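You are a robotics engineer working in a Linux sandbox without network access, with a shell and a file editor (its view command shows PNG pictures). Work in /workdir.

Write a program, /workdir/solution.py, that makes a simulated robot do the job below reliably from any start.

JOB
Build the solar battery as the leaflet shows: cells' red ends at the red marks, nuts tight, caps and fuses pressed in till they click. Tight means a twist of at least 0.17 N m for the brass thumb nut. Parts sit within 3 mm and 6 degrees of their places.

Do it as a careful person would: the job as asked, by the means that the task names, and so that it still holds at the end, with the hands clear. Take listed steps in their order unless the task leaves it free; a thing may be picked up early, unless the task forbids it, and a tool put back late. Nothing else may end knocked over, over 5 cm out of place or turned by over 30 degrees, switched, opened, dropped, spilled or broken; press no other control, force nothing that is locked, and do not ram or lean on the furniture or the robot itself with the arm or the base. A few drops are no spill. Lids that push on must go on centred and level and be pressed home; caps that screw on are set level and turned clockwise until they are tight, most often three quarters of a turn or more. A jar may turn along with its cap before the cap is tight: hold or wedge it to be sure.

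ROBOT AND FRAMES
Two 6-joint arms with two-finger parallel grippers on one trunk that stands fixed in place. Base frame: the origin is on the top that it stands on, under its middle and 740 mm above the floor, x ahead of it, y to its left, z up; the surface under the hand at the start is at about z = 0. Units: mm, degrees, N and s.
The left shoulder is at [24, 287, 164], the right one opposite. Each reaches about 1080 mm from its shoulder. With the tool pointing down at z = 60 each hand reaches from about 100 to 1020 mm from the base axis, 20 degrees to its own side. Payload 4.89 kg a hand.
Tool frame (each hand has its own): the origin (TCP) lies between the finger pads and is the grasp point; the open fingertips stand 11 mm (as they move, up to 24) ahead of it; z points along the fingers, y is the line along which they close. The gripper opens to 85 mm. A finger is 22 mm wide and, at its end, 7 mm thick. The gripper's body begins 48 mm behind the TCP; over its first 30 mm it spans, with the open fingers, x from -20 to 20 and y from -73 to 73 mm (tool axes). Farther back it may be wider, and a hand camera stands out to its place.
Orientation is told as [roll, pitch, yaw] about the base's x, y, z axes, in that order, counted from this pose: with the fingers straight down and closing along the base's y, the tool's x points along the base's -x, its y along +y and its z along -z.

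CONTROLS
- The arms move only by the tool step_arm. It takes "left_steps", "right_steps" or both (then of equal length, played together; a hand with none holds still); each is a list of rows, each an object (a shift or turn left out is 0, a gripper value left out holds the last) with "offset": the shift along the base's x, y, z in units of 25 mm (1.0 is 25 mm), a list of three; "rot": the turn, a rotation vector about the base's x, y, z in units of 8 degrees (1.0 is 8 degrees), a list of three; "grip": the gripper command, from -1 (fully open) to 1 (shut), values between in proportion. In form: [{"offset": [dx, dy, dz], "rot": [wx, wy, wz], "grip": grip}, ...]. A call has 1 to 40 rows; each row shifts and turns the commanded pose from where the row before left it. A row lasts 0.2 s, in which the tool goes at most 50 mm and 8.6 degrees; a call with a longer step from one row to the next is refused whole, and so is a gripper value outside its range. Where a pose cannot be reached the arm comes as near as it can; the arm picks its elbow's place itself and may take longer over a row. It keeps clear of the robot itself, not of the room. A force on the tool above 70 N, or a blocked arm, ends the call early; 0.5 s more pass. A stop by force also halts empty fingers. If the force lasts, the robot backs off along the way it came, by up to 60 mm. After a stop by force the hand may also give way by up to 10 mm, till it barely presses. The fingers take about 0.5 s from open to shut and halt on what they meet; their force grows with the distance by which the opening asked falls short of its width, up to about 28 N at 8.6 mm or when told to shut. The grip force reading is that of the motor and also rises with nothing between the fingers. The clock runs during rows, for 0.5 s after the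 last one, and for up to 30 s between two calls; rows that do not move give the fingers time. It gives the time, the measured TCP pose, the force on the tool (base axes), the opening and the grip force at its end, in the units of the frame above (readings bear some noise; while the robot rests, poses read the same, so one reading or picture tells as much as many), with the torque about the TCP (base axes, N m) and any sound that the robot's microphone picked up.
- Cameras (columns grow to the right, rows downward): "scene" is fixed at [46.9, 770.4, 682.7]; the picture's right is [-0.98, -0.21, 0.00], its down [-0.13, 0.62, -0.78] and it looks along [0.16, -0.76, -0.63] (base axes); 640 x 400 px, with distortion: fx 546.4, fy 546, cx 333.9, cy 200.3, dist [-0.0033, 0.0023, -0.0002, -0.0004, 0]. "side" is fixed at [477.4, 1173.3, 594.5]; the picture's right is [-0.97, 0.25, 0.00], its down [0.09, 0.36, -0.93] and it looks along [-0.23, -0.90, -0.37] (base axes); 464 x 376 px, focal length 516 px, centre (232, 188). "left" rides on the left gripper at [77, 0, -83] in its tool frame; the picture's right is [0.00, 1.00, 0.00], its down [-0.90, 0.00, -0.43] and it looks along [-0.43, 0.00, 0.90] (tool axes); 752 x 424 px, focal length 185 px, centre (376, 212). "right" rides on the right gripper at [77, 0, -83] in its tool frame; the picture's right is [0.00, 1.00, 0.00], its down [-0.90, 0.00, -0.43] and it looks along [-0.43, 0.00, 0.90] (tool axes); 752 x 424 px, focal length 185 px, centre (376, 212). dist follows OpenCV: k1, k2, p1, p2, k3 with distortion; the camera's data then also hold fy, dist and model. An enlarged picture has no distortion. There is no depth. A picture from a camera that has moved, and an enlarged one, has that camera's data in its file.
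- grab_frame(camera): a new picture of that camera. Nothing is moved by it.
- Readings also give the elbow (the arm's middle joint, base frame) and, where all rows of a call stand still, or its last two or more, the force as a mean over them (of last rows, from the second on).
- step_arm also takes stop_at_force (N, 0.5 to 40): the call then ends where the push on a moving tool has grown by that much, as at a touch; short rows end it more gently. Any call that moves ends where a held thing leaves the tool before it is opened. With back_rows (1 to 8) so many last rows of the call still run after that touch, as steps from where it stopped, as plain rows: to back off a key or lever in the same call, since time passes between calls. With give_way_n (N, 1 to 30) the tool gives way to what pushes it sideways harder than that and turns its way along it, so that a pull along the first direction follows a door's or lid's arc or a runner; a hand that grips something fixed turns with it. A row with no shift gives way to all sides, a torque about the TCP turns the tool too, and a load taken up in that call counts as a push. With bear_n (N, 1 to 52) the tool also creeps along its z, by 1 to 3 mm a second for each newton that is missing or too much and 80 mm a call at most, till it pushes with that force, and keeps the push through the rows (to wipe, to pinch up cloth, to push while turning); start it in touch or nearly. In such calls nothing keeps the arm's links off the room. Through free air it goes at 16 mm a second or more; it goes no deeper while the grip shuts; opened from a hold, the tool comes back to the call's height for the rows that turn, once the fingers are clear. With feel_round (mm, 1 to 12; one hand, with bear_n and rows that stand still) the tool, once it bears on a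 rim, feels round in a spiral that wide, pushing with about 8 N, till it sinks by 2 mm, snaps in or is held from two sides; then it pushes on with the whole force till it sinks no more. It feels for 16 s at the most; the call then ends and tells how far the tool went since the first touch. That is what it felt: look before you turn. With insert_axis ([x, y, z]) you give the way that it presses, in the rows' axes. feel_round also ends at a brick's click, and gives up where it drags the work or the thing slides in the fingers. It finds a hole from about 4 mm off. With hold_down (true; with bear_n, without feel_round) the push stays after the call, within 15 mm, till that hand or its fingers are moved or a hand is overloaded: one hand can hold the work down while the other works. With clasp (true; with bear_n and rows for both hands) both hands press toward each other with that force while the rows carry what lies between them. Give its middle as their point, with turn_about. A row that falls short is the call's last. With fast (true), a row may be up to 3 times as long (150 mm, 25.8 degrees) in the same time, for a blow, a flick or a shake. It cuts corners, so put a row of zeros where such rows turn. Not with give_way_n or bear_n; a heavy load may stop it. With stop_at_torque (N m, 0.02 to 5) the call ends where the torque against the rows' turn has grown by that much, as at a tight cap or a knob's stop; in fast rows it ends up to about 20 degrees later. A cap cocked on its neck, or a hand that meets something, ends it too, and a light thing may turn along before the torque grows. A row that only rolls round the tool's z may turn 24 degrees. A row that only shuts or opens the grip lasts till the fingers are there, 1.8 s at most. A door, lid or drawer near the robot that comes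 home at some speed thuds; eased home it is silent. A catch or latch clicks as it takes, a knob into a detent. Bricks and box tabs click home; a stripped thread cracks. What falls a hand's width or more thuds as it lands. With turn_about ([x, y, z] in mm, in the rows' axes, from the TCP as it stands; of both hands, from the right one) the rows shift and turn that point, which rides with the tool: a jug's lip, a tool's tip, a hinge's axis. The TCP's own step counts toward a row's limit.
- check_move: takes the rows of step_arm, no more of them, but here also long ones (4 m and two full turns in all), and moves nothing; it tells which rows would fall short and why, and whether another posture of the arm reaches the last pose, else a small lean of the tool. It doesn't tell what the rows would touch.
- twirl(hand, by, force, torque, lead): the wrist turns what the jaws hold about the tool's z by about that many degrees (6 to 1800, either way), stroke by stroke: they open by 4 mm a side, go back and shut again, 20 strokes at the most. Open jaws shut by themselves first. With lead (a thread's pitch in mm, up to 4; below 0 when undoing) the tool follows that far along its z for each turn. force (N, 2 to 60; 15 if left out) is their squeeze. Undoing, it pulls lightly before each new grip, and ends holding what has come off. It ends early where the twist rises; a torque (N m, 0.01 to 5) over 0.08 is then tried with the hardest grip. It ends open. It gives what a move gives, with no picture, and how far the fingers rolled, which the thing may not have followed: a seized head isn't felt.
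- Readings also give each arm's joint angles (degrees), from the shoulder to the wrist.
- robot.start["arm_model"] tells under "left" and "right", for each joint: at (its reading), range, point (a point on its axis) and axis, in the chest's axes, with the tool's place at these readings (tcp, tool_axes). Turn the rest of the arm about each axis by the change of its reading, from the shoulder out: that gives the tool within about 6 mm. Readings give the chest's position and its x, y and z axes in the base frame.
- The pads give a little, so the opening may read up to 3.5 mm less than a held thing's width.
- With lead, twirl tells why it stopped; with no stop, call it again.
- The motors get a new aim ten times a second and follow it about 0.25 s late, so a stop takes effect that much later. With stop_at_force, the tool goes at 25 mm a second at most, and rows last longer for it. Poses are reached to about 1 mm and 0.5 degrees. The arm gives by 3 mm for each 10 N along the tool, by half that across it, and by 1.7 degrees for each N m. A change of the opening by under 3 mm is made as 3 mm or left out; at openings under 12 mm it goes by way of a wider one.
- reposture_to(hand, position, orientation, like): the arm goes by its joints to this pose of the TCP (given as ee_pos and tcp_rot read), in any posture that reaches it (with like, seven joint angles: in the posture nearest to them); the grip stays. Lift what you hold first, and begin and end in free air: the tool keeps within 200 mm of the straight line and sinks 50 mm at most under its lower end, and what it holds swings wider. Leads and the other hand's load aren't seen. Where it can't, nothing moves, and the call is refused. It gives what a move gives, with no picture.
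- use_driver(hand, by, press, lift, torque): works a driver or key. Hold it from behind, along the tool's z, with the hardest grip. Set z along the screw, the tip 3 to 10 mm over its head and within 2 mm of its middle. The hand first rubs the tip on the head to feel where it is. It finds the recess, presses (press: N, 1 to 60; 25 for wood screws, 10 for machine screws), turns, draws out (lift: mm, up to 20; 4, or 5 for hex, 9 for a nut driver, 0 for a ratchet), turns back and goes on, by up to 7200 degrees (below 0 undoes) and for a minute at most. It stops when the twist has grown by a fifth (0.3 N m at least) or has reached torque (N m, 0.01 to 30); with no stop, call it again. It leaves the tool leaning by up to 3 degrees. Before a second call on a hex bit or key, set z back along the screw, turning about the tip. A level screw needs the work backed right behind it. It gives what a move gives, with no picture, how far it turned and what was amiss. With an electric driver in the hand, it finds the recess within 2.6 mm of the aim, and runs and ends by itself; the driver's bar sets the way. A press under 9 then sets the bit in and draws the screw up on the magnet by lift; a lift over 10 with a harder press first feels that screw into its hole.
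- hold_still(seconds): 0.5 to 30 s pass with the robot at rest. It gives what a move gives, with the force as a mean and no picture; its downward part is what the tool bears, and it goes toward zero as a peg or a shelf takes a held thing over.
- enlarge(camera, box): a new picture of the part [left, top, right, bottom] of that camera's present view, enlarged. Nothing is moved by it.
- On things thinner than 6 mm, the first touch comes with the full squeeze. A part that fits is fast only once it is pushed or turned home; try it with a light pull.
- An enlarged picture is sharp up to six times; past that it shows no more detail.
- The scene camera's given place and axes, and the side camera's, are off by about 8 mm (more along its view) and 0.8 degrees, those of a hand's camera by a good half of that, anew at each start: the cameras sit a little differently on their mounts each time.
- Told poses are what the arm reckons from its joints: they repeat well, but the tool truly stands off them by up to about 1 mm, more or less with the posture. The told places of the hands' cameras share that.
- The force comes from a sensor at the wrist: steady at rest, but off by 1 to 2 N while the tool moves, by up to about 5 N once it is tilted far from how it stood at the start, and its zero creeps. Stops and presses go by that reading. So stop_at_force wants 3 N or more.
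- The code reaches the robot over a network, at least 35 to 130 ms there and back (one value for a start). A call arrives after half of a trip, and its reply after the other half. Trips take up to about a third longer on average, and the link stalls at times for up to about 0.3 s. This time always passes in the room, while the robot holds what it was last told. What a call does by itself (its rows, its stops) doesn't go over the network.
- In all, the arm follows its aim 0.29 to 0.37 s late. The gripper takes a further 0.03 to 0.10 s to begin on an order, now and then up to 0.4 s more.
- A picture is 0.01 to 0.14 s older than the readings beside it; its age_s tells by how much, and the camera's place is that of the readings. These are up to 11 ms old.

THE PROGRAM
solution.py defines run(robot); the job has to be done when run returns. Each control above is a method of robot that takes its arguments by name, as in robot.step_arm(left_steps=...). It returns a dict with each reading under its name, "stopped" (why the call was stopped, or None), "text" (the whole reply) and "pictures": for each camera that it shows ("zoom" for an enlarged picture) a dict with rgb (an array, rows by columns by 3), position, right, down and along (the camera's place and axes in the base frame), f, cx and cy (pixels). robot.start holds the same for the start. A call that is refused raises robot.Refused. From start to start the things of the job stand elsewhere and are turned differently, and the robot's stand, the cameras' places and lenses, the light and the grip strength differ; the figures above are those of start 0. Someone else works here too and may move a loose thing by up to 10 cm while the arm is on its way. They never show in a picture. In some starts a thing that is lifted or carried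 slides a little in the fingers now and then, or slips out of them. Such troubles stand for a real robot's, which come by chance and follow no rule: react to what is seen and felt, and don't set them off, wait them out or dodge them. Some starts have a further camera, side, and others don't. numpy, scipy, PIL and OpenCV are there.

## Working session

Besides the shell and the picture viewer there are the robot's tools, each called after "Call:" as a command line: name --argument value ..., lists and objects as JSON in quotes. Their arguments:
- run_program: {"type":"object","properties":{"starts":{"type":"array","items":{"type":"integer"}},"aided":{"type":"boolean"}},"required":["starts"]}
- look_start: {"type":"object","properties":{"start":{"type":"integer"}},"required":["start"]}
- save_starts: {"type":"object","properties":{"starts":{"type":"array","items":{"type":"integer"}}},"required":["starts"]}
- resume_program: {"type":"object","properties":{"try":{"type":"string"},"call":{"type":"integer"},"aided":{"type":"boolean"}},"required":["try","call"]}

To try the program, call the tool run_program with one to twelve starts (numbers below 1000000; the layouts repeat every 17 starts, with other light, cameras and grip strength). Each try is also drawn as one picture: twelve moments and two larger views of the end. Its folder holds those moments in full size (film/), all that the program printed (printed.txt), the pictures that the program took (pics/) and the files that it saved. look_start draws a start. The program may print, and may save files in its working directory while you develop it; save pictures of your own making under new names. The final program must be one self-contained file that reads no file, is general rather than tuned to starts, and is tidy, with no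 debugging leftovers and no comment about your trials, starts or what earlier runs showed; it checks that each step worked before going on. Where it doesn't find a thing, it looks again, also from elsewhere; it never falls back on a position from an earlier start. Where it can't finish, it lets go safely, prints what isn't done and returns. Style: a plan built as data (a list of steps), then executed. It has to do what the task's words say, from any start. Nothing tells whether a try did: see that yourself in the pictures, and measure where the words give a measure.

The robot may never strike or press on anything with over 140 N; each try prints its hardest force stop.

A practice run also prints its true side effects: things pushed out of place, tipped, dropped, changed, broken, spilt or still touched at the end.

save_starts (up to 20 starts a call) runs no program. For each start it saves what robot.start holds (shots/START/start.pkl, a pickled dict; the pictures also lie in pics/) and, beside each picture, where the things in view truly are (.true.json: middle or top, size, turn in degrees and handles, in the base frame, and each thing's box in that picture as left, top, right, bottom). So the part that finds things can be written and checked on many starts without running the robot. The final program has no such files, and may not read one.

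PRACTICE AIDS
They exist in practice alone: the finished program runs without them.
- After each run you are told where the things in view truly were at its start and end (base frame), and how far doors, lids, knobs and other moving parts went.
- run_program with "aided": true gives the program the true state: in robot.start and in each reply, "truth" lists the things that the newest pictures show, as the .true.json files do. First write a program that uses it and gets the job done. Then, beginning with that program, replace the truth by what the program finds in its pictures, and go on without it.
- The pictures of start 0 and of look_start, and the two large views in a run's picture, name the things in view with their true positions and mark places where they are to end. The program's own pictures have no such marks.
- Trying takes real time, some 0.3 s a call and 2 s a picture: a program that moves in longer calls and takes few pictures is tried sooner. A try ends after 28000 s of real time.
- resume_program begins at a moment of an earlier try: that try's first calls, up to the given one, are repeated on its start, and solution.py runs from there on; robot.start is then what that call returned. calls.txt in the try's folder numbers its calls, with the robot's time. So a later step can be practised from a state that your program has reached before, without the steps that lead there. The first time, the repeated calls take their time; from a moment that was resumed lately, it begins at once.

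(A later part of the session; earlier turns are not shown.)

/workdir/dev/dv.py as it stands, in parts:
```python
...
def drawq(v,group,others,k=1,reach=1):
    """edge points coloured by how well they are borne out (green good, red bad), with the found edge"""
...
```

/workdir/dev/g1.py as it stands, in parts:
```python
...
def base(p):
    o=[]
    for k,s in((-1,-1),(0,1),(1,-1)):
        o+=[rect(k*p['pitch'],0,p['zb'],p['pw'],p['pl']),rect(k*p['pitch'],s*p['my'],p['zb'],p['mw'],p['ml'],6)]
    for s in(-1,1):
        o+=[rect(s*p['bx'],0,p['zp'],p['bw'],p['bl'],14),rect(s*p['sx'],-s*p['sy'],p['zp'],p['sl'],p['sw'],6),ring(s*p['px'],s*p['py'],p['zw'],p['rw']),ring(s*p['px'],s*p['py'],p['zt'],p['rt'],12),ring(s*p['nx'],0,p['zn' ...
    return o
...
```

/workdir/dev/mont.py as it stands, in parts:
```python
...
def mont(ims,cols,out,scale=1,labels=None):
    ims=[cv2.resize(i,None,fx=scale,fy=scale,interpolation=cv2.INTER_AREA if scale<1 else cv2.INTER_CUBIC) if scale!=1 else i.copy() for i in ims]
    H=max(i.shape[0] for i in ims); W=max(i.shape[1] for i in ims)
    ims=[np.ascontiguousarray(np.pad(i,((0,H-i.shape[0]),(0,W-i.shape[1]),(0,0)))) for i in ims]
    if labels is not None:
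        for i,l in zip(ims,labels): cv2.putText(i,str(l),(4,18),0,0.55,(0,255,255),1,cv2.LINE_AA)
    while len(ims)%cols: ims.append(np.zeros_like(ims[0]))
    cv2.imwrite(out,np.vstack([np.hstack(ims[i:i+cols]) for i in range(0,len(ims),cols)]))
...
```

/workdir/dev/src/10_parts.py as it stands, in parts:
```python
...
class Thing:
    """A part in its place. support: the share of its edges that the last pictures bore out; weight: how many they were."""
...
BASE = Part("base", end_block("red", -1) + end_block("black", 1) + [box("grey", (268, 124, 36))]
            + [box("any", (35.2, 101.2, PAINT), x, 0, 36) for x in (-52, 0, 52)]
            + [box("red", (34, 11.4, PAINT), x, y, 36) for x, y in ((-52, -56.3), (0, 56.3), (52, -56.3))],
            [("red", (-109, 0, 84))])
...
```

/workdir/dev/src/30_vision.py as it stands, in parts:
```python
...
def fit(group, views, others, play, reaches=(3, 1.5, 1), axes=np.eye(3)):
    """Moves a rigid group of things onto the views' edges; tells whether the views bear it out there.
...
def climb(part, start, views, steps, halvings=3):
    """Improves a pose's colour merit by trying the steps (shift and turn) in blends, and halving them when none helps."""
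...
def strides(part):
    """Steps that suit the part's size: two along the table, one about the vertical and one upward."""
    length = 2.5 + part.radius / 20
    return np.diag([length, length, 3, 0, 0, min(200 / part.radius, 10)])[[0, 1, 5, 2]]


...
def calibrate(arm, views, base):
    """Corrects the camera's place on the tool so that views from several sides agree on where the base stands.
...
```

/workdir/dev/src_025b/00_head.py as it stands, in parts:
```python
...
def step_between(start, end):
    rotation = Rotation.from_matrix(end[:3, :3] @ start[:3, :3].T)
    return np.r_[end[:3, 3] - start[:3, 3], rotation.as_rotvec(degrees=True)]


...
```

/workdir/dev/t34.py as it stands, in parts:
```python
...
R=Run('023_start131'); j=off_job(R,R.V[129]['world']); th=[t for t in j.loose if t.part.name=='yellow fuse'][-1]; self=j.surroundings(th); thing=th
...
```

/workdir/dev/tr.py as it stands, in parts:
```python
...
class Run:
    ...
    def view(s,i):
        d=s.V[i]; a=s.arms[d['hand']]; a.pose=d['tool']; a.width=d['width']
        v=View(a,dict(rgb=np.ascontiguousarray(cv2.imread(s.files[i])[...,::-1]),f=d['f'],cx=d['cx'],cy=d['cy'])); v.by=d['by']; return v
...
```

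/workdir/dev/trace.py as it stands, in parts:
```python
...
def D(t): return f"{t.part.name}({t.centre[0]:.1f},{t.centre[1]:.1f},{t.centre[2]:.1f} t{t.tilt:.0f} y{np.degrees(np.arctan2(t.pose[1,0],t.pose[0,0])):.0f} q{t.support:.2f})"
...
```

Call:
run_program --starts '[135,136,137,139,143,147]'

```text
start 135: the program ran to its end; ended at 1596 s after 751 calls; force stops 0; side effects: none; picture: runs/026_start135/film.png
truly, at the start (base frame, mm): battery base middle [328.0, -50.0, 51.0], turned 92.0 degrees; blue battery cell middle [450.0, 325.0, 52.0], turned -90.0 degrees; blue battery cell middle [450.0, 245.0, 52.0], turned -90.0 degrees; blue battery cell middle [460.0, 170.0, 52.0], turned 64.0 degrees; red busbar middle [325.0, 215.0, 11.0], turned 0.0 degrees; orange busbar middle [325.0, 335.0, 11.0], turned 0.0 degrees; orange busbar middle [325.0, 155.0, 11.0], turned 0.0 degrees; black busbar middle [325.0, 275.0, 11.0], turned 0.0 degrees; white clamp bar middle [365.0, -315.0, 11.0], turned 0.0 degrees; clear terminal guard middle [365.0, -425.0, 41.0], turned 0.0 degrees; brass thumb nut middle [175.0, 353.0, 9.0], turned 108.0 degrees; brass thumb nut middle [170.0, 274.0, 9.0], turned 59.0 degrees; brass thumb nut middle [240.0, 215.0, 15.0], turned 90.0 degrees; brass thumb nut middle [183.0, 131.0, 9.0], turned -14.0 degrees; brass thumb nut middle [243.0, -219.0, 10.0], turned -143.0 degrees; brass thumb nut middle [292.0, -260.0, 15.0], turned 90.0 degrees
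truly, at the end (base frame, mm): battery base middle [328.0, -50.0, 51.0], turned 92.0 degrees; blue battery cell middle [326.0, 1.0, 55.0], turned 92.0 degrees; blue battery cell middle [328.0, -50.0, 55.0], turned -88.0 degrees; blue battery cell middle [329.0, -102.0, 55.0], turned 91.0 degrees; red busbar middle [363.0, -127.0, 93.0], turned -88.0 degrees; orange busbar middle [325.0, 335.0, 11.0], turned 0.0 degrees; orange busbar middle [325.0, 155.0, 11.0], turned 0.0 degrees; black busbar middle [325.0, 275.0, 11.0], turned 0.0 degrees; white clamp bar middle [328.0, -50.0, 89.0], turned 92.0 degrees; clear terminal guard middle [291.0, -317.0, 45.0], turned 38.0 degrees; brass thumb nut middle [175.0, 353.0, 9.0], turned 108.0 degrees; brass thumb nut middle [170.0, 274.0, 9.0], turned 59.0 degrees; brass thumb nut middle [240.0, 215.0, 15.0], turned 90.0 degrees; brass thumb nut middle [362.0, -101.0, 100.0], turned -39.0 degrees; brass thumb nut middle [243.0, -220.0, 10.0], turned -142.0 degrees; brass thumb nut middle [336.0, -275.0, 17.0], turned -180.0 degrees
red busbar: what was held has slipped out
red busbar: what was held has slipped out
nut 1: the thumb nut is not where it was
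nut 1: what was held has slipped out
guard: the right hand met something on its way
guard: the right hand met something on its way
guard: the right hand met something on its way
guard: the right hand met something on its way
guard: the right hand met something on its way
guard: the right hand met something on its way
guard: the right hand met something on its way
guard: the right hand met something on its way
guard: what was held has slipped out
guard: the right hand met something on its way
guard: the right hand met something on its way
guard: the right hand met something on its way
guard: the right hand met something on its way
guard: what was held has slipped out
Not done: guard
[c751] real 1765 cpu 130 MB 173 robot 1596.00

start 136: the program ran to its end; ended at 1658 s after 758 calls; force stops 0; side effects: none; picture: runs/026_start136/film.png
truly, at the start (base frame, mm): battery base middle [342.0, -47.0, 51.0], turned -96.0 degrees; blue battery cell middle [435.0, 349.0, 52.0], turned 86.0 degrees; blue battery cell middle [450.0, 245.0, 52.0], turned -90.0 degrees; blue battery cell middle [450.0, 165.0, 52.0], turned -90.0 degrees; red busbar middle [325.0, 215.0, 11.0], turned 0.0 degrees; orange busbar middle [325.0, 335.0, 11.0], turned 0.0 degrees; orange busbar middle [337.0, 154.0, 11.0], turned 6.0 degrees; black busbar middle [325.0, 275.0, 11.0], turned 0.0 degrees; white clamp bar middle [365.0, -315.0, 11.0], turned 0.0 degrees; clear terminal guard middle [365.0, -425.0, 41.0], turned 0.0 degrees; brass thumb nut middle [260.0, 326.0, 15.0], turned -39.0 degrees; brass thumb nut middle [111.0, 156.0, 9.0], turned -176.0 degrees; brass thumb nut middle [122.0, 37.0, 9.0], turned 62.0 degrees; brass thumb nut middle [152.0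, -227.0, 9.0], turned -120.0 degrees; brass thumb nut middle [292.0, -260.0, 15.0], turned 90.0 degrees; red post cap middle [344.0, -260.0, 16.0], turned 90.0 degrees
truly, at the end (base frame, mm): battery base middle [342.0, -47.0, 51.0], turned -96.0 degrees; blue battery cell middle [337.0, -100.0, 55.0], turned -96.0 degrees; blue battery cell middle [342.0, -47.0, 55.0], turned 83.0 degrees; blue battery cell middle [348.0, 5.0, 55.0], turned -96.0 degrees; red busbar middle [318.0, 35.0, 93.0], turned -96.0 degrees; orange busbar middle [325.0, 335.0, 11.0], turned 0.0 degrees; orange busbar middle [337.0, 154.0, 11.0], turned 6.0 degrees; black busbar middle [325.0, 275.0, 11.0], turned 0.0 degrees; white clamp bar middle [342.0, -48.0, 89.0], turned 84.0 degrees; clear terminal guard middle [364.0, -414.0, 41.0], turned 2.0 degrees; brass thumb nut middle [260.0, 326.0, 15.0], turned -39.0 degrees; brass thumb nut middle [111.0, 156.0, 9.0], turned -176.0 degrees; brass thumb nut middle [122.0, 37.0, 9.0], turned 62.0 degrees; brass thumb nut middle [152.0, -227.0, 9.0], turned -120.0 degrees; brass thumb nut middle [315.0, 9.0, 100.0], turned -137.0 degrees; red post cap middle [321.0, 60.0, 101.0], turned -128.0 degrees
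red cap: what was held has slipped out
green fuse: the green fuse doesn't go in
guard: the right hand met something on its way
guard: the right hand met something on its way
guard: the right hand met something on its way
guard: what was held has slipped out
guard: the right hand met something on its way
guard: the right hand met something on its way
guard: the right hand met something on its way
guard: the right hand met something on its way
guard: the right hand met something on its way
guard: the right hand met something on its way
guard: the right hand met something on its way
guard: the right hand met something on its way
guard: the right hand met something on its way
guard: the right hand met something on its way
Not done: guard
[c758] real 1859 cpu 81 MB 175 robot 1657.60

start 137: the program ran to its end; ended at 1267 s after 680 calls; force stops 0; side effects: none; picture: runs/026_start137/film.png
truly, at the start (base frame, mm): battery base middle [373.0, 371.0, 51.0], turned 156.0 degrees; blue battery cell middle [450.0, 725.0, 52.0], turned -90.0 degrees; blue battery cell middle [450.0, 645.0, 52.0], turned -90.0 degrees; blue battery cell middle [454.0, 551.0, 52.0], turned -104.0 degrees; red busbar middle [325.0, 615.0, 11.0], turned 0.0 degrees; orange busbar middle [325.0, 735.0, 11.0], turned 0.0 degrees; orange busbar middle [306.0, 543.0, 11.0], turned 26.0 degrees; black busbar middle [325.0, 675.0, 11.0], turned 0.0 degrees; white clamp bar middle [365.0, 85.0, 11.0], turned 0.0 degrees; clear terminal guard middle [365.0, -25.0, 41.0], turned 0.0 degrees; brass thumb nut middle [64.0, 706.0, 9.0], turned 64.0 degrees; brass thumb nut middle [140.0, 698.0, 9.0], turned 36.0 degrees; brass thumb nut middle [255.0, 596.0, 15.0], turned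 -18.0 degrees; brass thumb nut middle [152.0, 550.0, 9.0], turned 17.0 degrees; brass thumb nut middle [154.0, 166.0, 9.0], turned -50.0 degrees; brass thumb nut middle [292.0, 140.0, 15.0], turned 90.0 degrees
truly, at the end (base frame, mm): battery base middle [373.0, 371.0, 51.0], turned 156.0 degrees; blue battery cell middle [450.0, 725.0, 52.0], turned -90.0 degrees; blue battery cell middle [450.0, 645.0, 52.0], turned -90.0 degrees; blue battery cell middle [454.0, 551.0, 52.0], turned -104.0 degrees; red busbar middle [325.0, 615.0, 11.0], turned 0.0 degrees; orange busbar middle [325.0, 735.0, 11.0], turned 0.0 degrees; orange busbar middle [306.0, 543.0, 11.0], turned 26.0 degrees; black busbar middle [325.0, 675.0, 11.0], turned 0.0 degrees; white clamp bar middle [365.0, 85.0, 11.0], turned 0.0 degrees; clear terminal guard middle [365.0, -25.0, 41.0], turned 0.0 degrees; brass thumb nut middle [64.0, 706.0, 9.0], turned 64.0 degrees; brass thumb nut middle [140.0, 698.0, 9.0], turned 36.0 degrees; brass thumb nut middle [255.0, 596.0, 15.0], turned -18.0 degrees; brass thumb nut middle [152.0, 550.0, 9.0], turned 17.0 degrees; brass thumb nut middle [154.0, 166.0, 9.0], turned -50.0 degrees; brass thumb nut middle [292.0, 140.0, 15.0], turned 90.0 degrees
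first cell: the base has been moved
first cell: the base has been moved
first cell: no cell is to be seen
first cell: the cell is not where it was
first cell: no cell is to be seen
first cell: no cell is to be seen
first cell: no cell is to be seen
first cell: the cell is not where it was
first cell: no cell is to be seen
first cell: no cell is to be seen
first cell: no cell is to be seen
first cell: the cell is not where it was
first cell: no cell is to be seen
first cell: no cell is to be seen
Not done: first cell, middle cell, last cell, clamp bar, red busbar, nut 1, red cap, green fuse, guard
[c680] real 1562 cpu 526 MB 136 robot 1266.50

start 139: the program ran to its end; ended at 881 s after 389 calls; force stops 0; side effects: none; picture: runs/026_start139/film.png
truly, at the start (base frame, mm): battery base middle [349.0, -32.0, 51.0], turned 153.0 degrees; blue battery cell middle [450.0, 325.0, 52.0], turned -90.0 degrees; blue battery cell middle [450.0, 245.0, 52.0], turned -90.0 degrees; blue battery cell middle [450.0, 165.0, 52.0], turned -90.0 degrees; red busbar middle [342.0, 198.0, 11.0], turned 16.0 degrees; orange busbar middle [325.0, 335.0, 11.0], turned 0.0 degrees; orange busbar middle [325.0, 155.0, 11.0], turned 0.0 degrees; black busbar middle [325.0, 275.0, 11.0], turned 0.0 degrees; white clamp bar middle [365.0, -315.0, 11.0], turned 0.0 degrees; clear terminal guard middle [365.0, -425.0, 41.0], turned 0.0 degrees; brass thumb nut middle [55.0, 278.0, 9.0], turned 120.0 degrees; brass thumb nut middle [110.0, 255.0, 9.0], turned -79.0 degrees; brass thumb nut middle [172.0, 131.0, 9.0], turned 13.0 degrees; brass thumb nut middle [255.0, 178.0, 15.0], turned -77.0 degrees; brass thumb nut middle [180.0, -224.0, 9.0], turned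 158.0 degrees; brass thumb nut middle [275.0, -251.0, 15.0], turned 153.0 degrees
truly, at the end (base frame, mm): battery base middle [349.0, -32.0, 51.0], turned 153.0 degrees; blue battery cell middle [303.0, -9.0, 55.0], turned 153.0 degrees; blue battery cell middle [349.0, -32.0, 55.0], turned -27.0 degrees; blue battery cell middle [396.0, -56.0, 55.0], turned 153.0 degrees; red busbar middle [434.0, -38.0, 93.0], turned -27.0 degrees; orange busbar middle [325.0, 335.0, 11.0], turned 0.0 degrees; orange busbar middle [325.0, 155.0, 11.0], turned 0.0 degrees; black busbar middle [325.0, 275.0, 11.0], turned 0.0 degrees; white clamp bar middle [349.0, -32.0, 89.0], turned -27.0 degrees; clear terminal guard middle [349.0, -32.0, 107.0], turned -26.0 degrees; brass thumb nut middle [55.0, 278.0, 9.0], turned 120.0 degrees; brass thumb nut middle [110.0, 255.0, 9.0], turned -79.0 degrees; brass thumb nut middle [172.0, 131.0, 9.0], turned 13.0 degrees; brass thumb nut middle [255.0, 178.0, 15.0], turned -77.0 degrees; brass thumb nut middle [411.0, -27.0, 100.0], turned -98.0 degrees; brass thumb nut middle [275.0, -251.0, 15.0], turned 154.0 degrees
middle cell: what was held has slipped out
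The battery is built.
[c389] real 1198 cpu 49 MB 175 robot 881.10

start 143: the program ran to its end; ended at 815 s after 331 calls; force stops 0; side effects: none; picture: runs/026_start143/film.png
truly, at the start (base frame, mm): battery base middle [394.0, 256.0, 51.0], turned -91.0 degrees; blue battery cell middle [432.0, 616.0, 52.0], turned -86.0 degrees; blue battery cell middle [450.0, 545.0, 52.0], turned -90.0 degrees; blue battery cell middle [450.0, 465.0, 52.0], turned -90.0 degrees; red busbar middle [325.0, 515.0, 11.0], turned 0.0 degrees; orange busbar middle [325.0, 635.0, 11.0], turned 0.0 degrees; orange busbar middle [276.0, 335.0, 5.0], turned -143.0 degrees; black busbar middle [325.0, 575.0, 11.0], turned 0.0 degrees; white clamp bar middle [365.0, -15.0, 11.0], turned 0.0 degrees; clear terminal guard middle [365.0, -125.0, 41.0], turned 0.0 degrees; brass thumb nut middle [67.0, 605.0, 9.0], turned -108.0 degrees; brass thumb nut middle [159.0, 621.0, 9.0], turned 60.0 degrees; brass thumb nut middle [261.0, 530.0, 15.0], turned -64.0 degrees; brass thumb nut middle [190.0, 415.0, 11.0], turned 122.0 degrees; brass thumb nut middle [240.0, 40.0, 15.0], turned 90.0 degrees; brass thumb nut middle [292.0, 40.0, 15.0], turned 90.0 degrees
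truly, at the end (base frame, mm): battery base middle [394.0, 256.0, 51.0], turned -91.0 degrees; blue battery cell middle [393.0, 203.0, 55.0], turned -91.0 degrees; blue battery cell middle [394.0, 256.0, 55.0], turned 89.0 degrees; blue battery cell middle [395.0, 308.0, 55.0], turned -92.0 degrees; red busbar middle [363.0, 335.0, 93.0], turned -93.0 degrees; orange busbar middle [325.0, 635.0, 11.0], turned 0.0 degrees; orange busbar middle [276.0, 335.0, 5.0], turned -143.0 degrees; black busbar middle [325.0, 575.0, 11.0], turned 0.0 degrees; white clamp bar middle [394.0, 256.0, 89.0], turned -91.0 degrees; clear terminal guard middle [394.0, 257.0, 107.0], turned -91.0 degrees; brass thumb nut middle [67.0, 605.0, 9.0], turned -108.0 degrees; brass thumb nut middle [159.0, 621.0, 9.0], turned 60.0 degrees; brass thumb nut middle [261.0, 530.0, 15.0], turned -64.0 degrees; brass thumb nut middle [190.0, 415.0, 11.0], turned 122.0 degrees; brass thumb nut middle [240.0, 40.0, 15.0], turned 90.0 degrees; brass thumb nut middle [362.0, 309.0, 100.0], turned 107.0 degrees
The battery is built.
[c331] real 1088 cpu 35 MB 173 robot 815.00

start 147: the program ran to its end; ended at 1047 s after 560 calls; force stops 0; side effects: none; picture: runs/026_start147/film.png
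truly, at the start (base frame, mm): battery base middle [390.0, -60.0, 51.0], turned -90.0 degrees; blue battery cell middle [450.0, 325.0, 52.0], turned -90.0 degrees; blue battery cell middle [450.0, 245.0, 52.0], turned -90.0 degrees; blue battery cell middle [450.0, 165.0, 52.0], turned -90.0 degrees; red busbar middle [282.0, -4.0, 5.0], turned 78.0 degrees; orange busbar middle [325.0, 335.0, 11.0], turned 0.0 degrees; orange busbar middle [325.0, 155.0, 11.0], turned 0.0 degrees; black busbar middle [325.0, 275.0, 11.0], turned 0.0 degrees; white clamp bar middle [365.0, -315.0, 11.0], turned 0.0 degrees; clear terminal guard middle [365.0, -425.0, 41.0], turned 0.0 degrees; brass thumb nut middle [188.0, 382.0, 11.0], turned -105.0 degrees; brass thumb nut middle [245.0, 301.0, 15.0], turned 87.0 degrees; brass thumb nut middle [237.0, 249.0, 15.0], turned 174.0 degrees; brass thumb nut middle [152.0, 90.0, 9.0], turned 42.0 degrees; brass thumb nut middle [240.0, -260.0, 15.0], turned 90.0 degrees; brass thumb nut middle [292.0, -260.0, 15.0], turned 90.0 degrees
truly, at the end (base frame, mm): battery base middle [390.0, -60.0, 51.0], turned -90.0 degrees; blue battery cell middle [389.0, -112.0, 55.0], turned -90.0 degrees; blue battery cell middle [390.0, -60.0, 55.0], turned 90.0 degrees; blue battery cell middle [390.0, -8.0, 55.0], turned -90.0 degrees; red busbar middle [282.0, -4.0, 5.0], turned 78.0 degrees; orange busbar middle [325.0, 335.0, 11.0], turned 0.0 degrees; orange busbar middle [325.0, 155.0, 11.0], turned 0.0 degrees; black busbar middle [325.0, 275.0, 11.0], turned 0.0 degrees; white clamp bar middle [278.0, -290.0, 11.0], turned 14.0 degrees; clear terminal guard middle [299.0, -413.0, 41.0], turned 11.0 degrees; brass thumb nut middle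 [188.0, 382.0, 11.0], turned -105.0 degrees; brass thumb nut middle [245.0, 301.0, 15.0], turned 87.0 degrees; brass thumb nut middle [237.0, 249.0, 15.0], turned 174.0 degrees; brass thumb nut middle [152.0, 90.0, 9.0], turned 42.0 degrees; brass thumb nut middle [143.0, -276.0, 15.0], turned 100.0 degrees; brass thumb nut middle [196.0, -266.0, 15.0], turned 100.0 degrees
first cell: the base has been moved
first cell: the base has been moved
last cell: the left hand met something on its way
clamp bar: the jaws didn't get hold of the clamp bar
clamp bar: the jaws didn't get hold of the clamp bar
clamp bar: the jaws didn't get hold of the clamp bar
clamp bar: the right hand met something on its way
clamp bar: the jaws didn't get hold of the clamp bar
clamp bar: the clamp bar is not where it was
clamp bar: the clamp bar has been moved
clamp bar: the jaws didn't get hold of the clamp bar
clamp bar: the clamp bar has been moved
clamp bar: the clamp bar has been moved
clamp bar: the clamp bar has been moved
clamp bar: the clamp bar has been moved
clamp bar: the jaws didn't get hold of the clamp bar
clamp bar: the clamp bar has been moved
Not done: clamp bar, red busbar, nut 1, red cap, green fuse, guard
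[c560] real 1308 cpu 147 MB 158 robot 1046.90
```

```bash
cd /workdir/dev; cat st.sh; echo; grep -n "== guard" -A28 ../runs/026_start136/trace.txt | head -70 | cut -c1-230; cat /tmp/t36.txt | cut -c1-200
```

```text
#!/bin/sh
# st.sh RUN [from-pattern] : trace without calls/survey lists
grep -v '^\[[^]]*\]      ' /workdir/runs/$1/trace.txt | grep -v '^   \|attempt done True\|! attempt' | sed -n "/${2:-c0}/,\$p" | cut -c1-${3:-190}

376:[c460 v86] == guard
377-[c462 v86]      l step_ 24  [341.8,708.,269.7] [-0.4,-0.1,32.7] F [0.7,0.4,-1.1] w 85.10
378-[c464 v86]      r step_ 15  [465.2,-368.7,209.9] [-0.2,-0.1,-0.1] F [0.,-0.2,0.1] w 85.10
379-[c467 v87]      r step_ 12  [338.5,-478.4,209.5] [-0.1,-0.2,-0.1] F [0.1,0.,0.1] w 85.10
380-[c468 v88]   inspect guard(365.3,-424.8,40.0 t0 y-0 q0.77) -> guard(365.1,-424.9,37.7 t0 y0 q0.81) cpu0.4
381-[c468 v88]   choose right cost 0.06  lean 0.05 0.04 open 32.00 to [342.7,-47.4,70.8] cpu0.1
382-[c470 v88]      r step_ 12  [365.4,-424.6,153.6] [0.,-0.1,-0.1] F [-0.2,0.2,0.3] w 31.90
383-[c471 v88]      r step_ 9 {'stop_at_force': 8} [365.4,-424.9,110.4] [0.3,0.,-0.1] F [-0.2,0.2,0.6] w 31.90
384-[c473 v89]      r step_ 7 {'stop_at_force': 6} [366.,-424.9,79.8] [0.3,0.,-0.1] F [-0.2,0.4,0.3] w 31.90
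385-[c474 v89]      r step_ 1  [365.9,-424.9,80.1] [0.3,0.,-0.1] F [-1.3,0.,0.5] w 16.00
386-[c474 v89]   picked guard(365.6,-424.5,38.0 t0 y0 q0.83) w 16.00
387-[c475 v89]      r step_ 2  [365.6,-424.7,103.9] [0.3,0.,-0.1] F [-0.4,-0.2,-2.5] w 16.00
388-[c477 v89]      r step_ 40 {'stop_at_force': 10} [281.1,-355.,113.2] [-1.,-0.3,28.3] F [2.5,-4.3,-2.2] w 18.20 stopped in row 15 (right hand): FORCE; the commanded pose now lies on the row's line, as far along as the tool got
389-[c477 v89]   ! line_up the right hand met something on its way
390-[c477 v89]   ! attempt the right hand met something on its way
391:[c477 v89] == guard
392-[c478 v89]      r step_ 5  [281.1,-354.8,205.6] [-0.9,-0.8,27.7] F [3.,-3.4,-6.9] w 16.30 the right upper arm leant on something, up to 8 N
393-[c480 v89]      r step_ 37 {'stop_at_force': 10} [364.8,-423.7,207.3] [0.9,0.9,-0.9] F [-0.2,0.6,-2.] w 16.00 the right upper arm leant on something, up to 11 N
394-[c481 v89]      r step_ 24 {'stop_at_force': 8} [364.5,-424.2,94.5] [0.4,1.3,-0.5] F [0.9,0.5,2.5] w 16.00
395-[c482 v89]      r step_ 12 {'stop_at_force': 4} [365.6,-424.1,83.3] [0.2,0.3,-0.1] F [0.4,0.1,-0.8] w 16.00 stopped in row 10 (right hand): FORCE; the commanded pose now lies on the row's line, as far along as the tool got
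396-[c483 v89]      r step_ 1  [365.4,-424.2,83.4] [0.4,-0.7,-0.1] F [-0.3,0.2,0.1] w 21.70
397-[c484 v89]      r step_ 4  [365.6,-423.5,153.7] [0.2,-0.6,-0.1] F [-0.3,0.1,-0.1] w 21.70
398-[c486 v89]      r step_ 12  [465.1,-368.,211.2] [0.,-0.3,-0.1] F [-0.2,-0.1,-0.1] w 85.10
399-[c489 v90]      r step_ 12  [338.2,-477.9,210.9] [0.1,-0.5,-0.1] F [0.,0.,0.] w 85.10
400-[c490 v91]   inspect guard(365.0,-424.0,41.2 t0 y-0 q0.83) -> guard(362.5,-424.1,38.9 t1 y0 q0.80) cpu0.7
401-[c490 v91]   choose right cost 0.12  lean 0.55 0.04 open 32.00 to [342.7,-47.4,70.8] cpu0.1
402-[c492 v91]      r step_ 12  [362.2,-425.,153.9] [0.4,-0.5,0.2] F [-0.5,0.1,0.7] w 32.30
403-[c493 v91]      r step_ 9 {'stop_at_force': 8} [362.1,-424.4,112.2] [0.4,-0.6,0.2] F [-0.1,0.1,0.8] w 32.30
404-[c495 v92]      r step_ 7 {'stop_at_force': 6} [361.3,-423.9,82.1] [0.4,-0.6,0.2] F [-0.3,-0.2,0.6] w 32.30
405-[c496 v92]      r step_ 1  [361.2,-423.8,82.2] [0.3,-0.6,0.2] F [0.3,0.5,0.6] w 16.00
406-[c496 v92]   picked guard(361.7,-423.9,38.8 t1 y-0 q0.81) w 16.00
407-[c497 v92]      r step_ 7  [360.8,-424.1,210.1] [0.4,-0.6,0.2] F [-0.2,0.1,-2.4] w 16.00
408-[c499 v92]      r step_ 37 {'stop_at_force': 10} [326.4,-388.8,211.1] [0.2,-1.,0.3] F [3.4,-1.5,-1.8] w 16.00 the right upper arm leant on something, up to 16 N stopped in row 3 (right hand): FORCE; the commanded pose now lies
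409-[c499 v92]   ! line_up the right hand met something on its way
410-[c499 v92]   ! attempt the right hand met something on its way
411:[c499 v92] == guard
412-[c501 v92]      r step_ 37 {'stop_at_force': 10} [359.9,-423.3,208.8] [0.4,0.,-0.3] F [-0.6,0.1,-2.] w 16.00 the right upper arm leant on something, up to 5 N
413-[c502 v92]      r step_ 23 {'stop_at_force': 8} [362.7,-424.,93.8] [0.,-0.5,-0.3] F [-0.6,0.1,-2.1] w 16.00
414-[c503 v92]      r step_ 10 {'stop_at_force': 4} [362.2,-423.8,82.6] [0.1,-1.,-0.3] F [-0.5,-0.5,-0.9] w 16.00 stopped in row 10 (right hand): FORCE; the commanded pose now lies on the row's line, as far along as the tool got
415-[c504 v92]      r step_ 1  [362.2,-423.8,82.6] [0.1,-1.,-0.3] F [-0.6,-0.3,0.5] w 21.70
416-[c505 v92]      r step_ 4  [361.9,-423.7,154.6] [0.1,-1.1,-0.3] F [-0.5,-0.2,-0.2] w 21.70
417-[c507 v92]      r step_ 12  [462.7,-367.7,209.6] [0.1,-0.1,0.1] F [-0.9,-0.2,-0.1] w 85.10
418-[c510 v93]      r step_ 12  [336.2,-477.2,209.2] [0.2,0.2,0.2] F [-0.4,-0.1,0.5] w 85.10
419-[c511 v94]   inspect guard(363.0,-423.7,39.3 t1 y-0 q0.81) -> guard(363.6,-423.7,38.9 t0 y-0 q0.83) cpu0.6
420-[c511 v94]   choose right cost 0.06  lean 0.04 0.04 open 32.00 to [342.7,-47.4,70.8] cpu0.1
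421-[c513 v94]      r step_ 12  [363.1,-423.8,154.1] [0.1,0.2,0.2] F [-0.5,-0.2,0.6] w 31.90
422-[c514 v94]      r step_ 9 {'stop_at_force': 8} [363.4,-424.1,112.2] [0.2,0.3,0.2] F [0.,-0.5,0.3] w 31.90
423-[c516 v95]      r step_ 7 {'stop_at_force': 6} [363.6,-424.2,80.7] [0.3,-0.3,-0.3] F [-0.5,0.2,0.1] w 31.90
424-[c517 v95]      r step_ 1  [363.6,-424.,80.8] [-0.1,-0.4,-0.4] F [-0.9,-0.2,-0.1] w 16.00
425-[c517 v95]   picked guard(363.8,-423.8,38.7 t0 y-0 q0.84) w 16.00
426-[c518 v95]      r step_ 7  [363.,-423.5,207.5] [-0.1,-0.4,-0.4] F [-0.2,-0.2,-2.6] w 16.00
427-[c520 v95]      r step_ 37 {'stop_at_force': 10} [325.2,-384.6,208.2] [-0.3,-0.7,-0.2] F [2.9,-2.2,-2.2] w 16.00 the right upper arm leant on something, up to 18 N stopped in row 3 (right hand): FORCE; the commanded pose now l
428-[c520 v95]   ! line_up the right hand met something on its way
429-[c520 v95]   ! attempt the right hand met something on its way
430:[c520 v95] == guard
431-[c522 v95]      r step_ 37 {'stop_at_force': 10} [362.2,-422.7,207.4] [0.4,-0.3,-0.9] F [-0.6,0.4,-2.6] w 16.00
432-[c523 v95]      r step_ 23 {'stop_at_force': 8} [364.5,-423.1,92.2] [0.1,-0.2,0.2] F [-0.4,0.1,-2.] w 16.00
433-[c524 v95]      r step_ 10 {'stop_at_force': 4} [364.6,-423.2,81.] [0.,-0.5,0.2] F [-0.4,-0.2,-2.2] w 16.00 stopped in row 10 (right hand): FORCE; the commanded pose now lies on the row's line, as far along as the tool got
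434-[c525 v95]      r step_ 1  [364.9,-423.3,81.2] [-0.1,-0.1,-0.3] F [-0.2,0.,0.2] w 21.70
435-[c526 v95]      r step_ 4  [364.5,-423.1,154.4] [-0.1,-0.2,-0.3] F [-0.2,0.1,-0.3] w 21.70
436-[c528 v95]      r step_ 12  [464.5,-367.5,209.4] [-0.2,-0.1,-0.2] F [-0.2,-0.1,-0.2] w 85.10
437-[c531 v96]      r step_ 12  [337.6,-477.4,208.8] [0.,0.1,-0.1] F [0.,0.1,0.] w 85.10
438-[c532 v97]   inspect guard(364.8,-423.2,38.9 t0 y0 q0.84) -> guard(364.7,-423.3,38.1 t0 y0 q0.81) cpu0.4
439-[c532 v97]   choose right cost 0.06  lean 0.08 0.04 open 32.00 to [342.7,-47.4,70.8] cpu0.1
440-[c534 v97]      r step_ 12  [365.2,-423.3,153.8] [-0.1,0.3,0.3] F [-0.5,-0.2,0.2] w 32.30
441-[c535 v97]      r step_ 9 {'stop_at_force': 8} [365.,-423.6,111.8] [0.1,-0.1,0.4] F [-0.1,-0.1,0.6] w 32.30
442-[c537 v98]      r step_ 7 {'stop_at_force': 6} [364.6,-423.4,80.4] [0.1,-0.1,0.4] F [0.3,-0.2,0.5] w 32.30
443-[c538 v98]      r step_ 1  [364.5,-423.3,80.6] [0.1,-0.1,0.3] F [-1.,-0.3,0.2] w 16.00
444-[c538 v98]   picked guard(364.9,-423.2,38.1 t0 y0 q0.83) w 16.00
445-[c539 v98]      r step_ 7  [364.5,-423.1,171.3] [0.,-0.3,0.4] F [-0.2,-0.2,0.] w 0.00 stopped in row 6 (right hand): the held thing left the tool; the commanded pose is now the measured one
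120 L 1 yellow fuse [479. 214.   5.] 91 ['stage6.7/w28', 'seat8.3'] 2.9
123 L 4 green fuse [ 449. -204.    4.] 92 ['drag50/15', 'stage7.5/w28', 'seat6.3'] 2.9
125 L 6 red busbar [448.  89.   5.] 1 ['drag35/0', 'seat0.8'] 1.1
```

```bash
cd /workdir/dev && for s in 137 147; do echo "--- $s"; grep -E "calibrate|survey|  ! |==" ../runs/026_start$s/trace.txt | head -22 | cut -c1-200; done
```

```text
--- 137
[c0 v0] == first cell
[c42 v12] calibrate right True [6.7,3.2,0.8,-0.3,-0.1,-0.1] base(373.7,370.2,50.7 t0 y155 q0.00)
[c62 v18]   ! calibrate the base has been moved
[c62 v18]   ! survey the base has been moved
[c62 v18]   ! attempt the base has been moved
[c62 v18] == first cell
[c102 v30]   ! calibrate the base has been moved
[c102 v30]   ! survey the base has been moved
[c102 v30]   ! attempt the base has been moved
[c102 v30] == first cell
[c148 v44] calibrate left False [-0.2,-0.3,0.6,-0.,-0.,-0.] base(379.1,371.1,50.7 t0 y155 q0.00)
[c148 v44] survey cpu32 base(379.1,371.1,50.7 t0 y155 q0.00) back 540.00 3 
[c148 v44]   ! attempt no cell is to be seen
[c148 v44] == first cell
[c196 v58] calibrate left False [-0.2,-0.3,0.6,-0.,-0.,-0.] base(373.9,370.8,50.6 t0 y155 q0.00)
[c196 v58] survey cpu74 base(373.9,370.8,50.6 t0 y155 q0.00) back 540.00 3 
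[c208 v62]   ! inspect the cell is not where it was
[c208 v62]   ! attempt the cell is not where it was
[c208 v62] == first cell
[c254 v76] calibrate left False [-0.2,-0.3,0.6,-0.,-0.,-0.] base(373.7,370.5,50.7 t0 y155 q0.00)
[c254 v76] survey cpu33 base(373.7,370.5,50.7 t0 y155 q0.00) back 540.00 3 
[c254 v76]   ! attempt no cell is to be seen
--- 147
[c0 v0] == first cell
[c58 v18]   ! calibrate the base has been moved
[c58 v18]   ! survey the base has been moved
[c58 v18]   ! attempt the base has been moved
[c58 v18] == first cell
[c116 v36]   ! calibrate the base has been moved
[c116 v36]   ! survey the base has been moved
[c116 v36]   ! attempt the base has been moved
[c116 v36] == first cell
[c174 v54] calibrate right False [-0.2,0.1,-0.2,0.1,-0.,-0.] base(391.6,-62.1,50.6 t0 y-90 q0.00)
[c194 v60] calibrate left True [-0.8,2.5,5.7,0.1,0.4,0.4] base(389.8,-59.9,50.7 t0 y-90 q0.00)
[c194 v60] survey cpu40 base(389.8,-59.9,50.7 t0 y-90 q0.00) back 548.00 3 
[c221 v66] == middle cell
[c248 v72] == last cell
[c263 v75]   ! line_up the left hand met something on its way
[c263 v75]   ! attempt the left hand met something on its way
[c263 v75] == last cell
[c297 v81] == clamp bar
[c312 v84]   ! pick the jaws didn't get hold of the clamp bar
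[c312 v84]   ! attempt the jaws didn't get hold of the clamp bar
[c312 v84] == clamp bar
[c326 v87]   ! pick the jaws didn't get hold of the clamp bar
```

```bash
cd /workdir/dev && cat > t44.py <<'E'
from tr import *
name=sys.argv[1]; i0=int(sys.argv[2]); R=Run(name); idx=list(range(i0,i0+6)); V=[R.view(i) for i in idx]; arm=V[0].arm
w=R.V[i0]['world']; arm.mount=w['mounts'][arm.name]; base=Thing(BASE,w['base']); print(arm.name,[v.by for v in V],D(base),arm.table_colour,{h:a.table_colour for h,a in R.arms.items()})
ims=[]
for v in V:
    t=Thing(BASE,climb(BASE,base.pose,[v],strides(BASE)[:3])[0]); a=D(t); ok=fit([t],[v],[],(8,8,4,1,1,3),(6,3,1.5)); print(a,'->',D(t),ok)
    ims.append(drawq(v,[t],[],1))
print(calibrate(arm,V,base),D(base),step_between(w['mounts'][arm.name],arm.mount).round(2))
mont(ims,2,'/workdir/view/m.png',0.9,[str(i) for i in idx])
E
python3 t44.py 026_start147 12; python3 t44.py 026_start137 12
```

```text
right ['calibrate', 'calibrate', 'calibrate', 'calibrate', 'calibrate', 'calibrate'] base(392.2,-61.6,50.7 t0 y-90 q0.00 w0) [98. 99. 91.] {'left': array([103., 107., 100.], dtype=float32), 'right': array([98., 99., 91.], dtype=float32)}
base(389.7,-59.0,50.7 t0 y-89 q0.00 w0) -> base(384.4,-56.5,62.3 t1 y-90 q0.86 w372) True
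base(374.2,-59.0,50.7 t0 y-90 q0.00 w0) -> base(383.6,-58.1,64.8 t1 y-90 q0.80 w366) True
base(381.9,-66.7,50.7 t0 y-89 q0.00 w0) -> base(382.8,-68.0,51.1 t2 y-90 q0.30 w315) False
base(402.6,-53.9,50.7 t0 y-90 q0.00 w0) -> base(397.7,-58.7,60.1 t2 y-90 q0.50 w344) True
base(389.7,-59.0,50.7 t0 y-89 q0.00 w0) -> base(396.0,-60.2,62.3 t0 y-89 q0.81 w395) True
base(387.1,-43.6,50.7 t0 y-89 q0.00 w0) -> base(391.7,-54.2,64.8 t1 y-90 q0.83 w335) True
False base(392.2,-61.6,50.7 t0 y-90 q0.00 w0) [ 0.  0.  0. -0. -0. -0.]
left ['calibrate', 'calibrate', 'calibrate', 'calibrate', 'calibrate', 'calibrate'] base(373.7,370.2,50.7 t0 y155 q0.00 w0) [83. 85. 82.] {'left': array([83., 85., 82.], dtype=float32), 'right': array([65., 64., 62.], dtype=float32)}
base(376.3,372.8,50.7 t0 y155 q0.00 w0) -> base(375.7,370.4,46.1 t1 y155 q0.39 w330) False
base(368.5,365.1,50.7 t0 y156 q0.00 w0) -> base(376.8,366.1,40.4 t0 y155 q0.84 w330) True
base(378.8,370.2,50.7 t0 y154 q0.00 w0) -> base(376.9,370.0,44.9 t3 y155 q0.46 w283) True
base(378.8,370.2,50.7 t0 y155 q0.00 w0) -> base(376.8,373.6,49.9 t5 y155 q0.38 w356) False
base(373.7,378.0,50.7 t0 y155 q0.00 w0) -> base(370.8,375.3,40.0 t0 y155 q0.85 w331) True
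base(366.0,365.1,50.7 t0 y155 q0.00 w0) -> base(370.4,371.6,36.6 t1 y155 q0.82 w372) True
False base(373.7,370.2,50.7 t0 y155 q0.00 w0) [ 0.  0.  0.  0. -0.  0.]
```

```bash
cd /workdir/dev && ./st.sh 026_start147 "== middle" 200 | head -50; grep -h "calibrate [lr]" ../runs/02[2-6]_*/trace.txt | sed 's/.*calibrate //; s/ base.*//' | awk '{print $3}' | tr -d '[]' | python3 -c "
import sys,numpy as np
a=np.array([[float(x) for x in l.strip().split(',')] for l in sys.stdin]); print(len(a),a.std(0).round(2),abs(a).max(0))"
```

```text
[c221 v66] == middle cell
[c227 v68]   inspect cell(449.6,245.6,52.3 t0 y-90 q0.64) -> cell(449.9,244.9,51.4 t0 y-90 q0.72) cpu1.1
[c227 v68]   choose left cost 1.46  lean 0.01 0.03 open 50.00 to [389.7,-60.,9.] cpu0.2
[c233 v69]   picked cell(450.1,244.7,51.3 t0 y-90 q0.85) w 34.00
[c237 v70]   line_up base [-0.,-0.1,0.,0.,-0.1,0.] 0.79 inhand [0.1,-0.,-0.1,-0.,0.,-0.] 0.72 tool [389.7,-60.2,91.2]
[c248 v72]   check [-0.2,0.2,0.3,0.,0.,-0.] 0.62 base [0.2,-0.,0.1,-0.,-0.,-0.] 0.77
[c248 v72] == last cell
[c254 v74]   inspect cell(449.7,325.5,52.2 t0 y-90 q0.64) -> cell(449.7,324.8,51.1 t0 y-90 q0.69) cpu1.0
[c254 v74]   choose left cost 0.46  lean 0.03 0.06 open 50.00 to [389.9,-112.2,9.2] cpu0.1
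[c260 v75]   picked cell(450.0,325.0,51.1 t0 y-90 q0.87) w 34.00
[c263 v75]   ! line_up the left hand met something on its way
[c263 v75] == last cell
[c276 v77]   inspect cell(450.0,325.3,65.7 t0 y-90 q0.87) -> cell(448.5,325.2,50.9 t0 y-90 q0.70) cpu1.2
[c276 v77]   choose left cost 0.45  lean 0.01 0.06 open 50.00 to [389.9,-112.2,9.2] cpu0.1
[c282 v78]   picked cell(448.6,325.1,50.9 t0 y-90 q0.87) w 34.00
[c286 v79]   line_up base [-0.2,0.4,-0.1,-0.,0.1,-0.] 0.71 inhand [0.3,-0.,-0.2,0.1,0.,-0.] 0.72 tool [389.6,-111.9,91.9]
[c297 v81]   check [-0.7,0.6,0.2,-0.,-0.,-0.] 0.60 base [0.1,-0.1,-0.,0.1,0.,0.] 0.75
[c297 v81] == clamp bar
[c305 v83]   inspect clamp bar(364.7,-318.8,11.5 t0 y0 q0.45) -> clamp bar(362.6,-318.4,21.7 t9 y0 q0.56) cpu0.5
[c305 v83]   choose right cost 2.40  lean 8.57 0.06 open 34.00 to [389.9,-59.9,84.1] cpu0.2
[c312 v84]   ! pick the jaws didn't get hold of the clamp bar
[c312 v84] == clamp bar
[c319 v86]   inspect clamp bar(362.7,-320.0,21.6 t8 y0 q0.69) -> clamp bar(361.2,-320.1,25.8 t0 y0 q0.89) cpu0.9
[c319 v86]   choose right cost 1.53  lean 0.03 0.06 open 34.00 to [389.9,-59.9,84.1] cpu0.2
[c326 v87]   ! pick the jaws didn't get hold of the clamp bar
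[c326 v87] == clamp bar
[c333 v89]   inspect clamp bar(360.3,-318.8,25.5 t0 y0 q0.90) -> clamp bar(361.5,-320.0,25.5 t0 y0 q0.87) cpu1.0
[c333 v89]   choose right cost 1.81  lean 0.06 0.06 open 34.00 to [389.9,-59.9,84.1] cpu0.2
[c340 v90]   ! pick the jaws didn't get hold of the clamp bar
[c340 v90] == clamp bar
[c363 v96]   inspect clamp bar(360.4,-319.1,25.1 t0 y0 q0.89) -> clamp bar(291.9,-301.6,11.4 t0 y11 q0.57) cpu4.6
[c363 v96]   choose right cost 4.88  lean 14.91 14.94 open 26.00 to [389.9,-59.9,84.1] cpu0.2
[c371 v97]   picked clamp bar(291.9,-301.6,11.4 t0 y11 q0.57) w 18.10
[c374 v97]   ! line_up the right hand met something on its way
[c374 v97] == clamp bar
[c386 v99]   inspect clamp bar(292.8,-301.9,11.4 t0 y11 q0.57) -> clamp bar(284.5,-307.8,18.6 t0 y12 q0.57) cpu0.7
[c386 v99]   choose right cost 2.91  lean 0.01 0.06 open 26.00 to [389.9,-59.9,84.1] cpu0.2
[c393 v100]   ! pick the jaws didn't get hold of the clamp bar
[c393 v100] == clamp bar
[c406 v104]   ! inspect the clamp bar is not where it was
[c406 v104] == clamp bar
[c464 v122] calibrate right False [-0.2,0.1,-0.2,0.1,-0.,-0.] base(389.3,-60.1,50.6 t0 y-90 q0.75)
[c464 v122] survey cpu63 base(389.3,-60.1,50.6 t0 y-90 q0.75) back 548.00 3 
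[c470 v124]   inspect clamp bar(272.4,-299.0,22.8 t7 y14 q0.56) -> clamp bar(277.5,-296.1,24.8 t1 y14 q0.89) cpu1.2
[c470 v124]   choose right cost 2.57  lean 0.56 0.00 open 26.00 to [389.3,-60.1,84.] cpu0.3
[c474 v125]   ! pick the clamp bar has been moved
[c474 v125] == clamp bar
[c481 v127]   inspect clamp bar(278.7,-296.1,24.1 t1 y15 q0.12) -> clamp bar(273.0,-286.7,24.2 t1 y14 q0.95) cpu1.1
[c481 v127]   choose right cost 4.93  lean 15.55 15.00 open 34.00 to [389.3,-60.1,84.] cpu0.3
[c488 v128]   ! pick the jaws didn't get hold of the clamp bar
113 [2.49 3.89 4.18 0.26 0.27 0.38] [ 9.1 31.1 13.2  0.8  1.   3. ]
```

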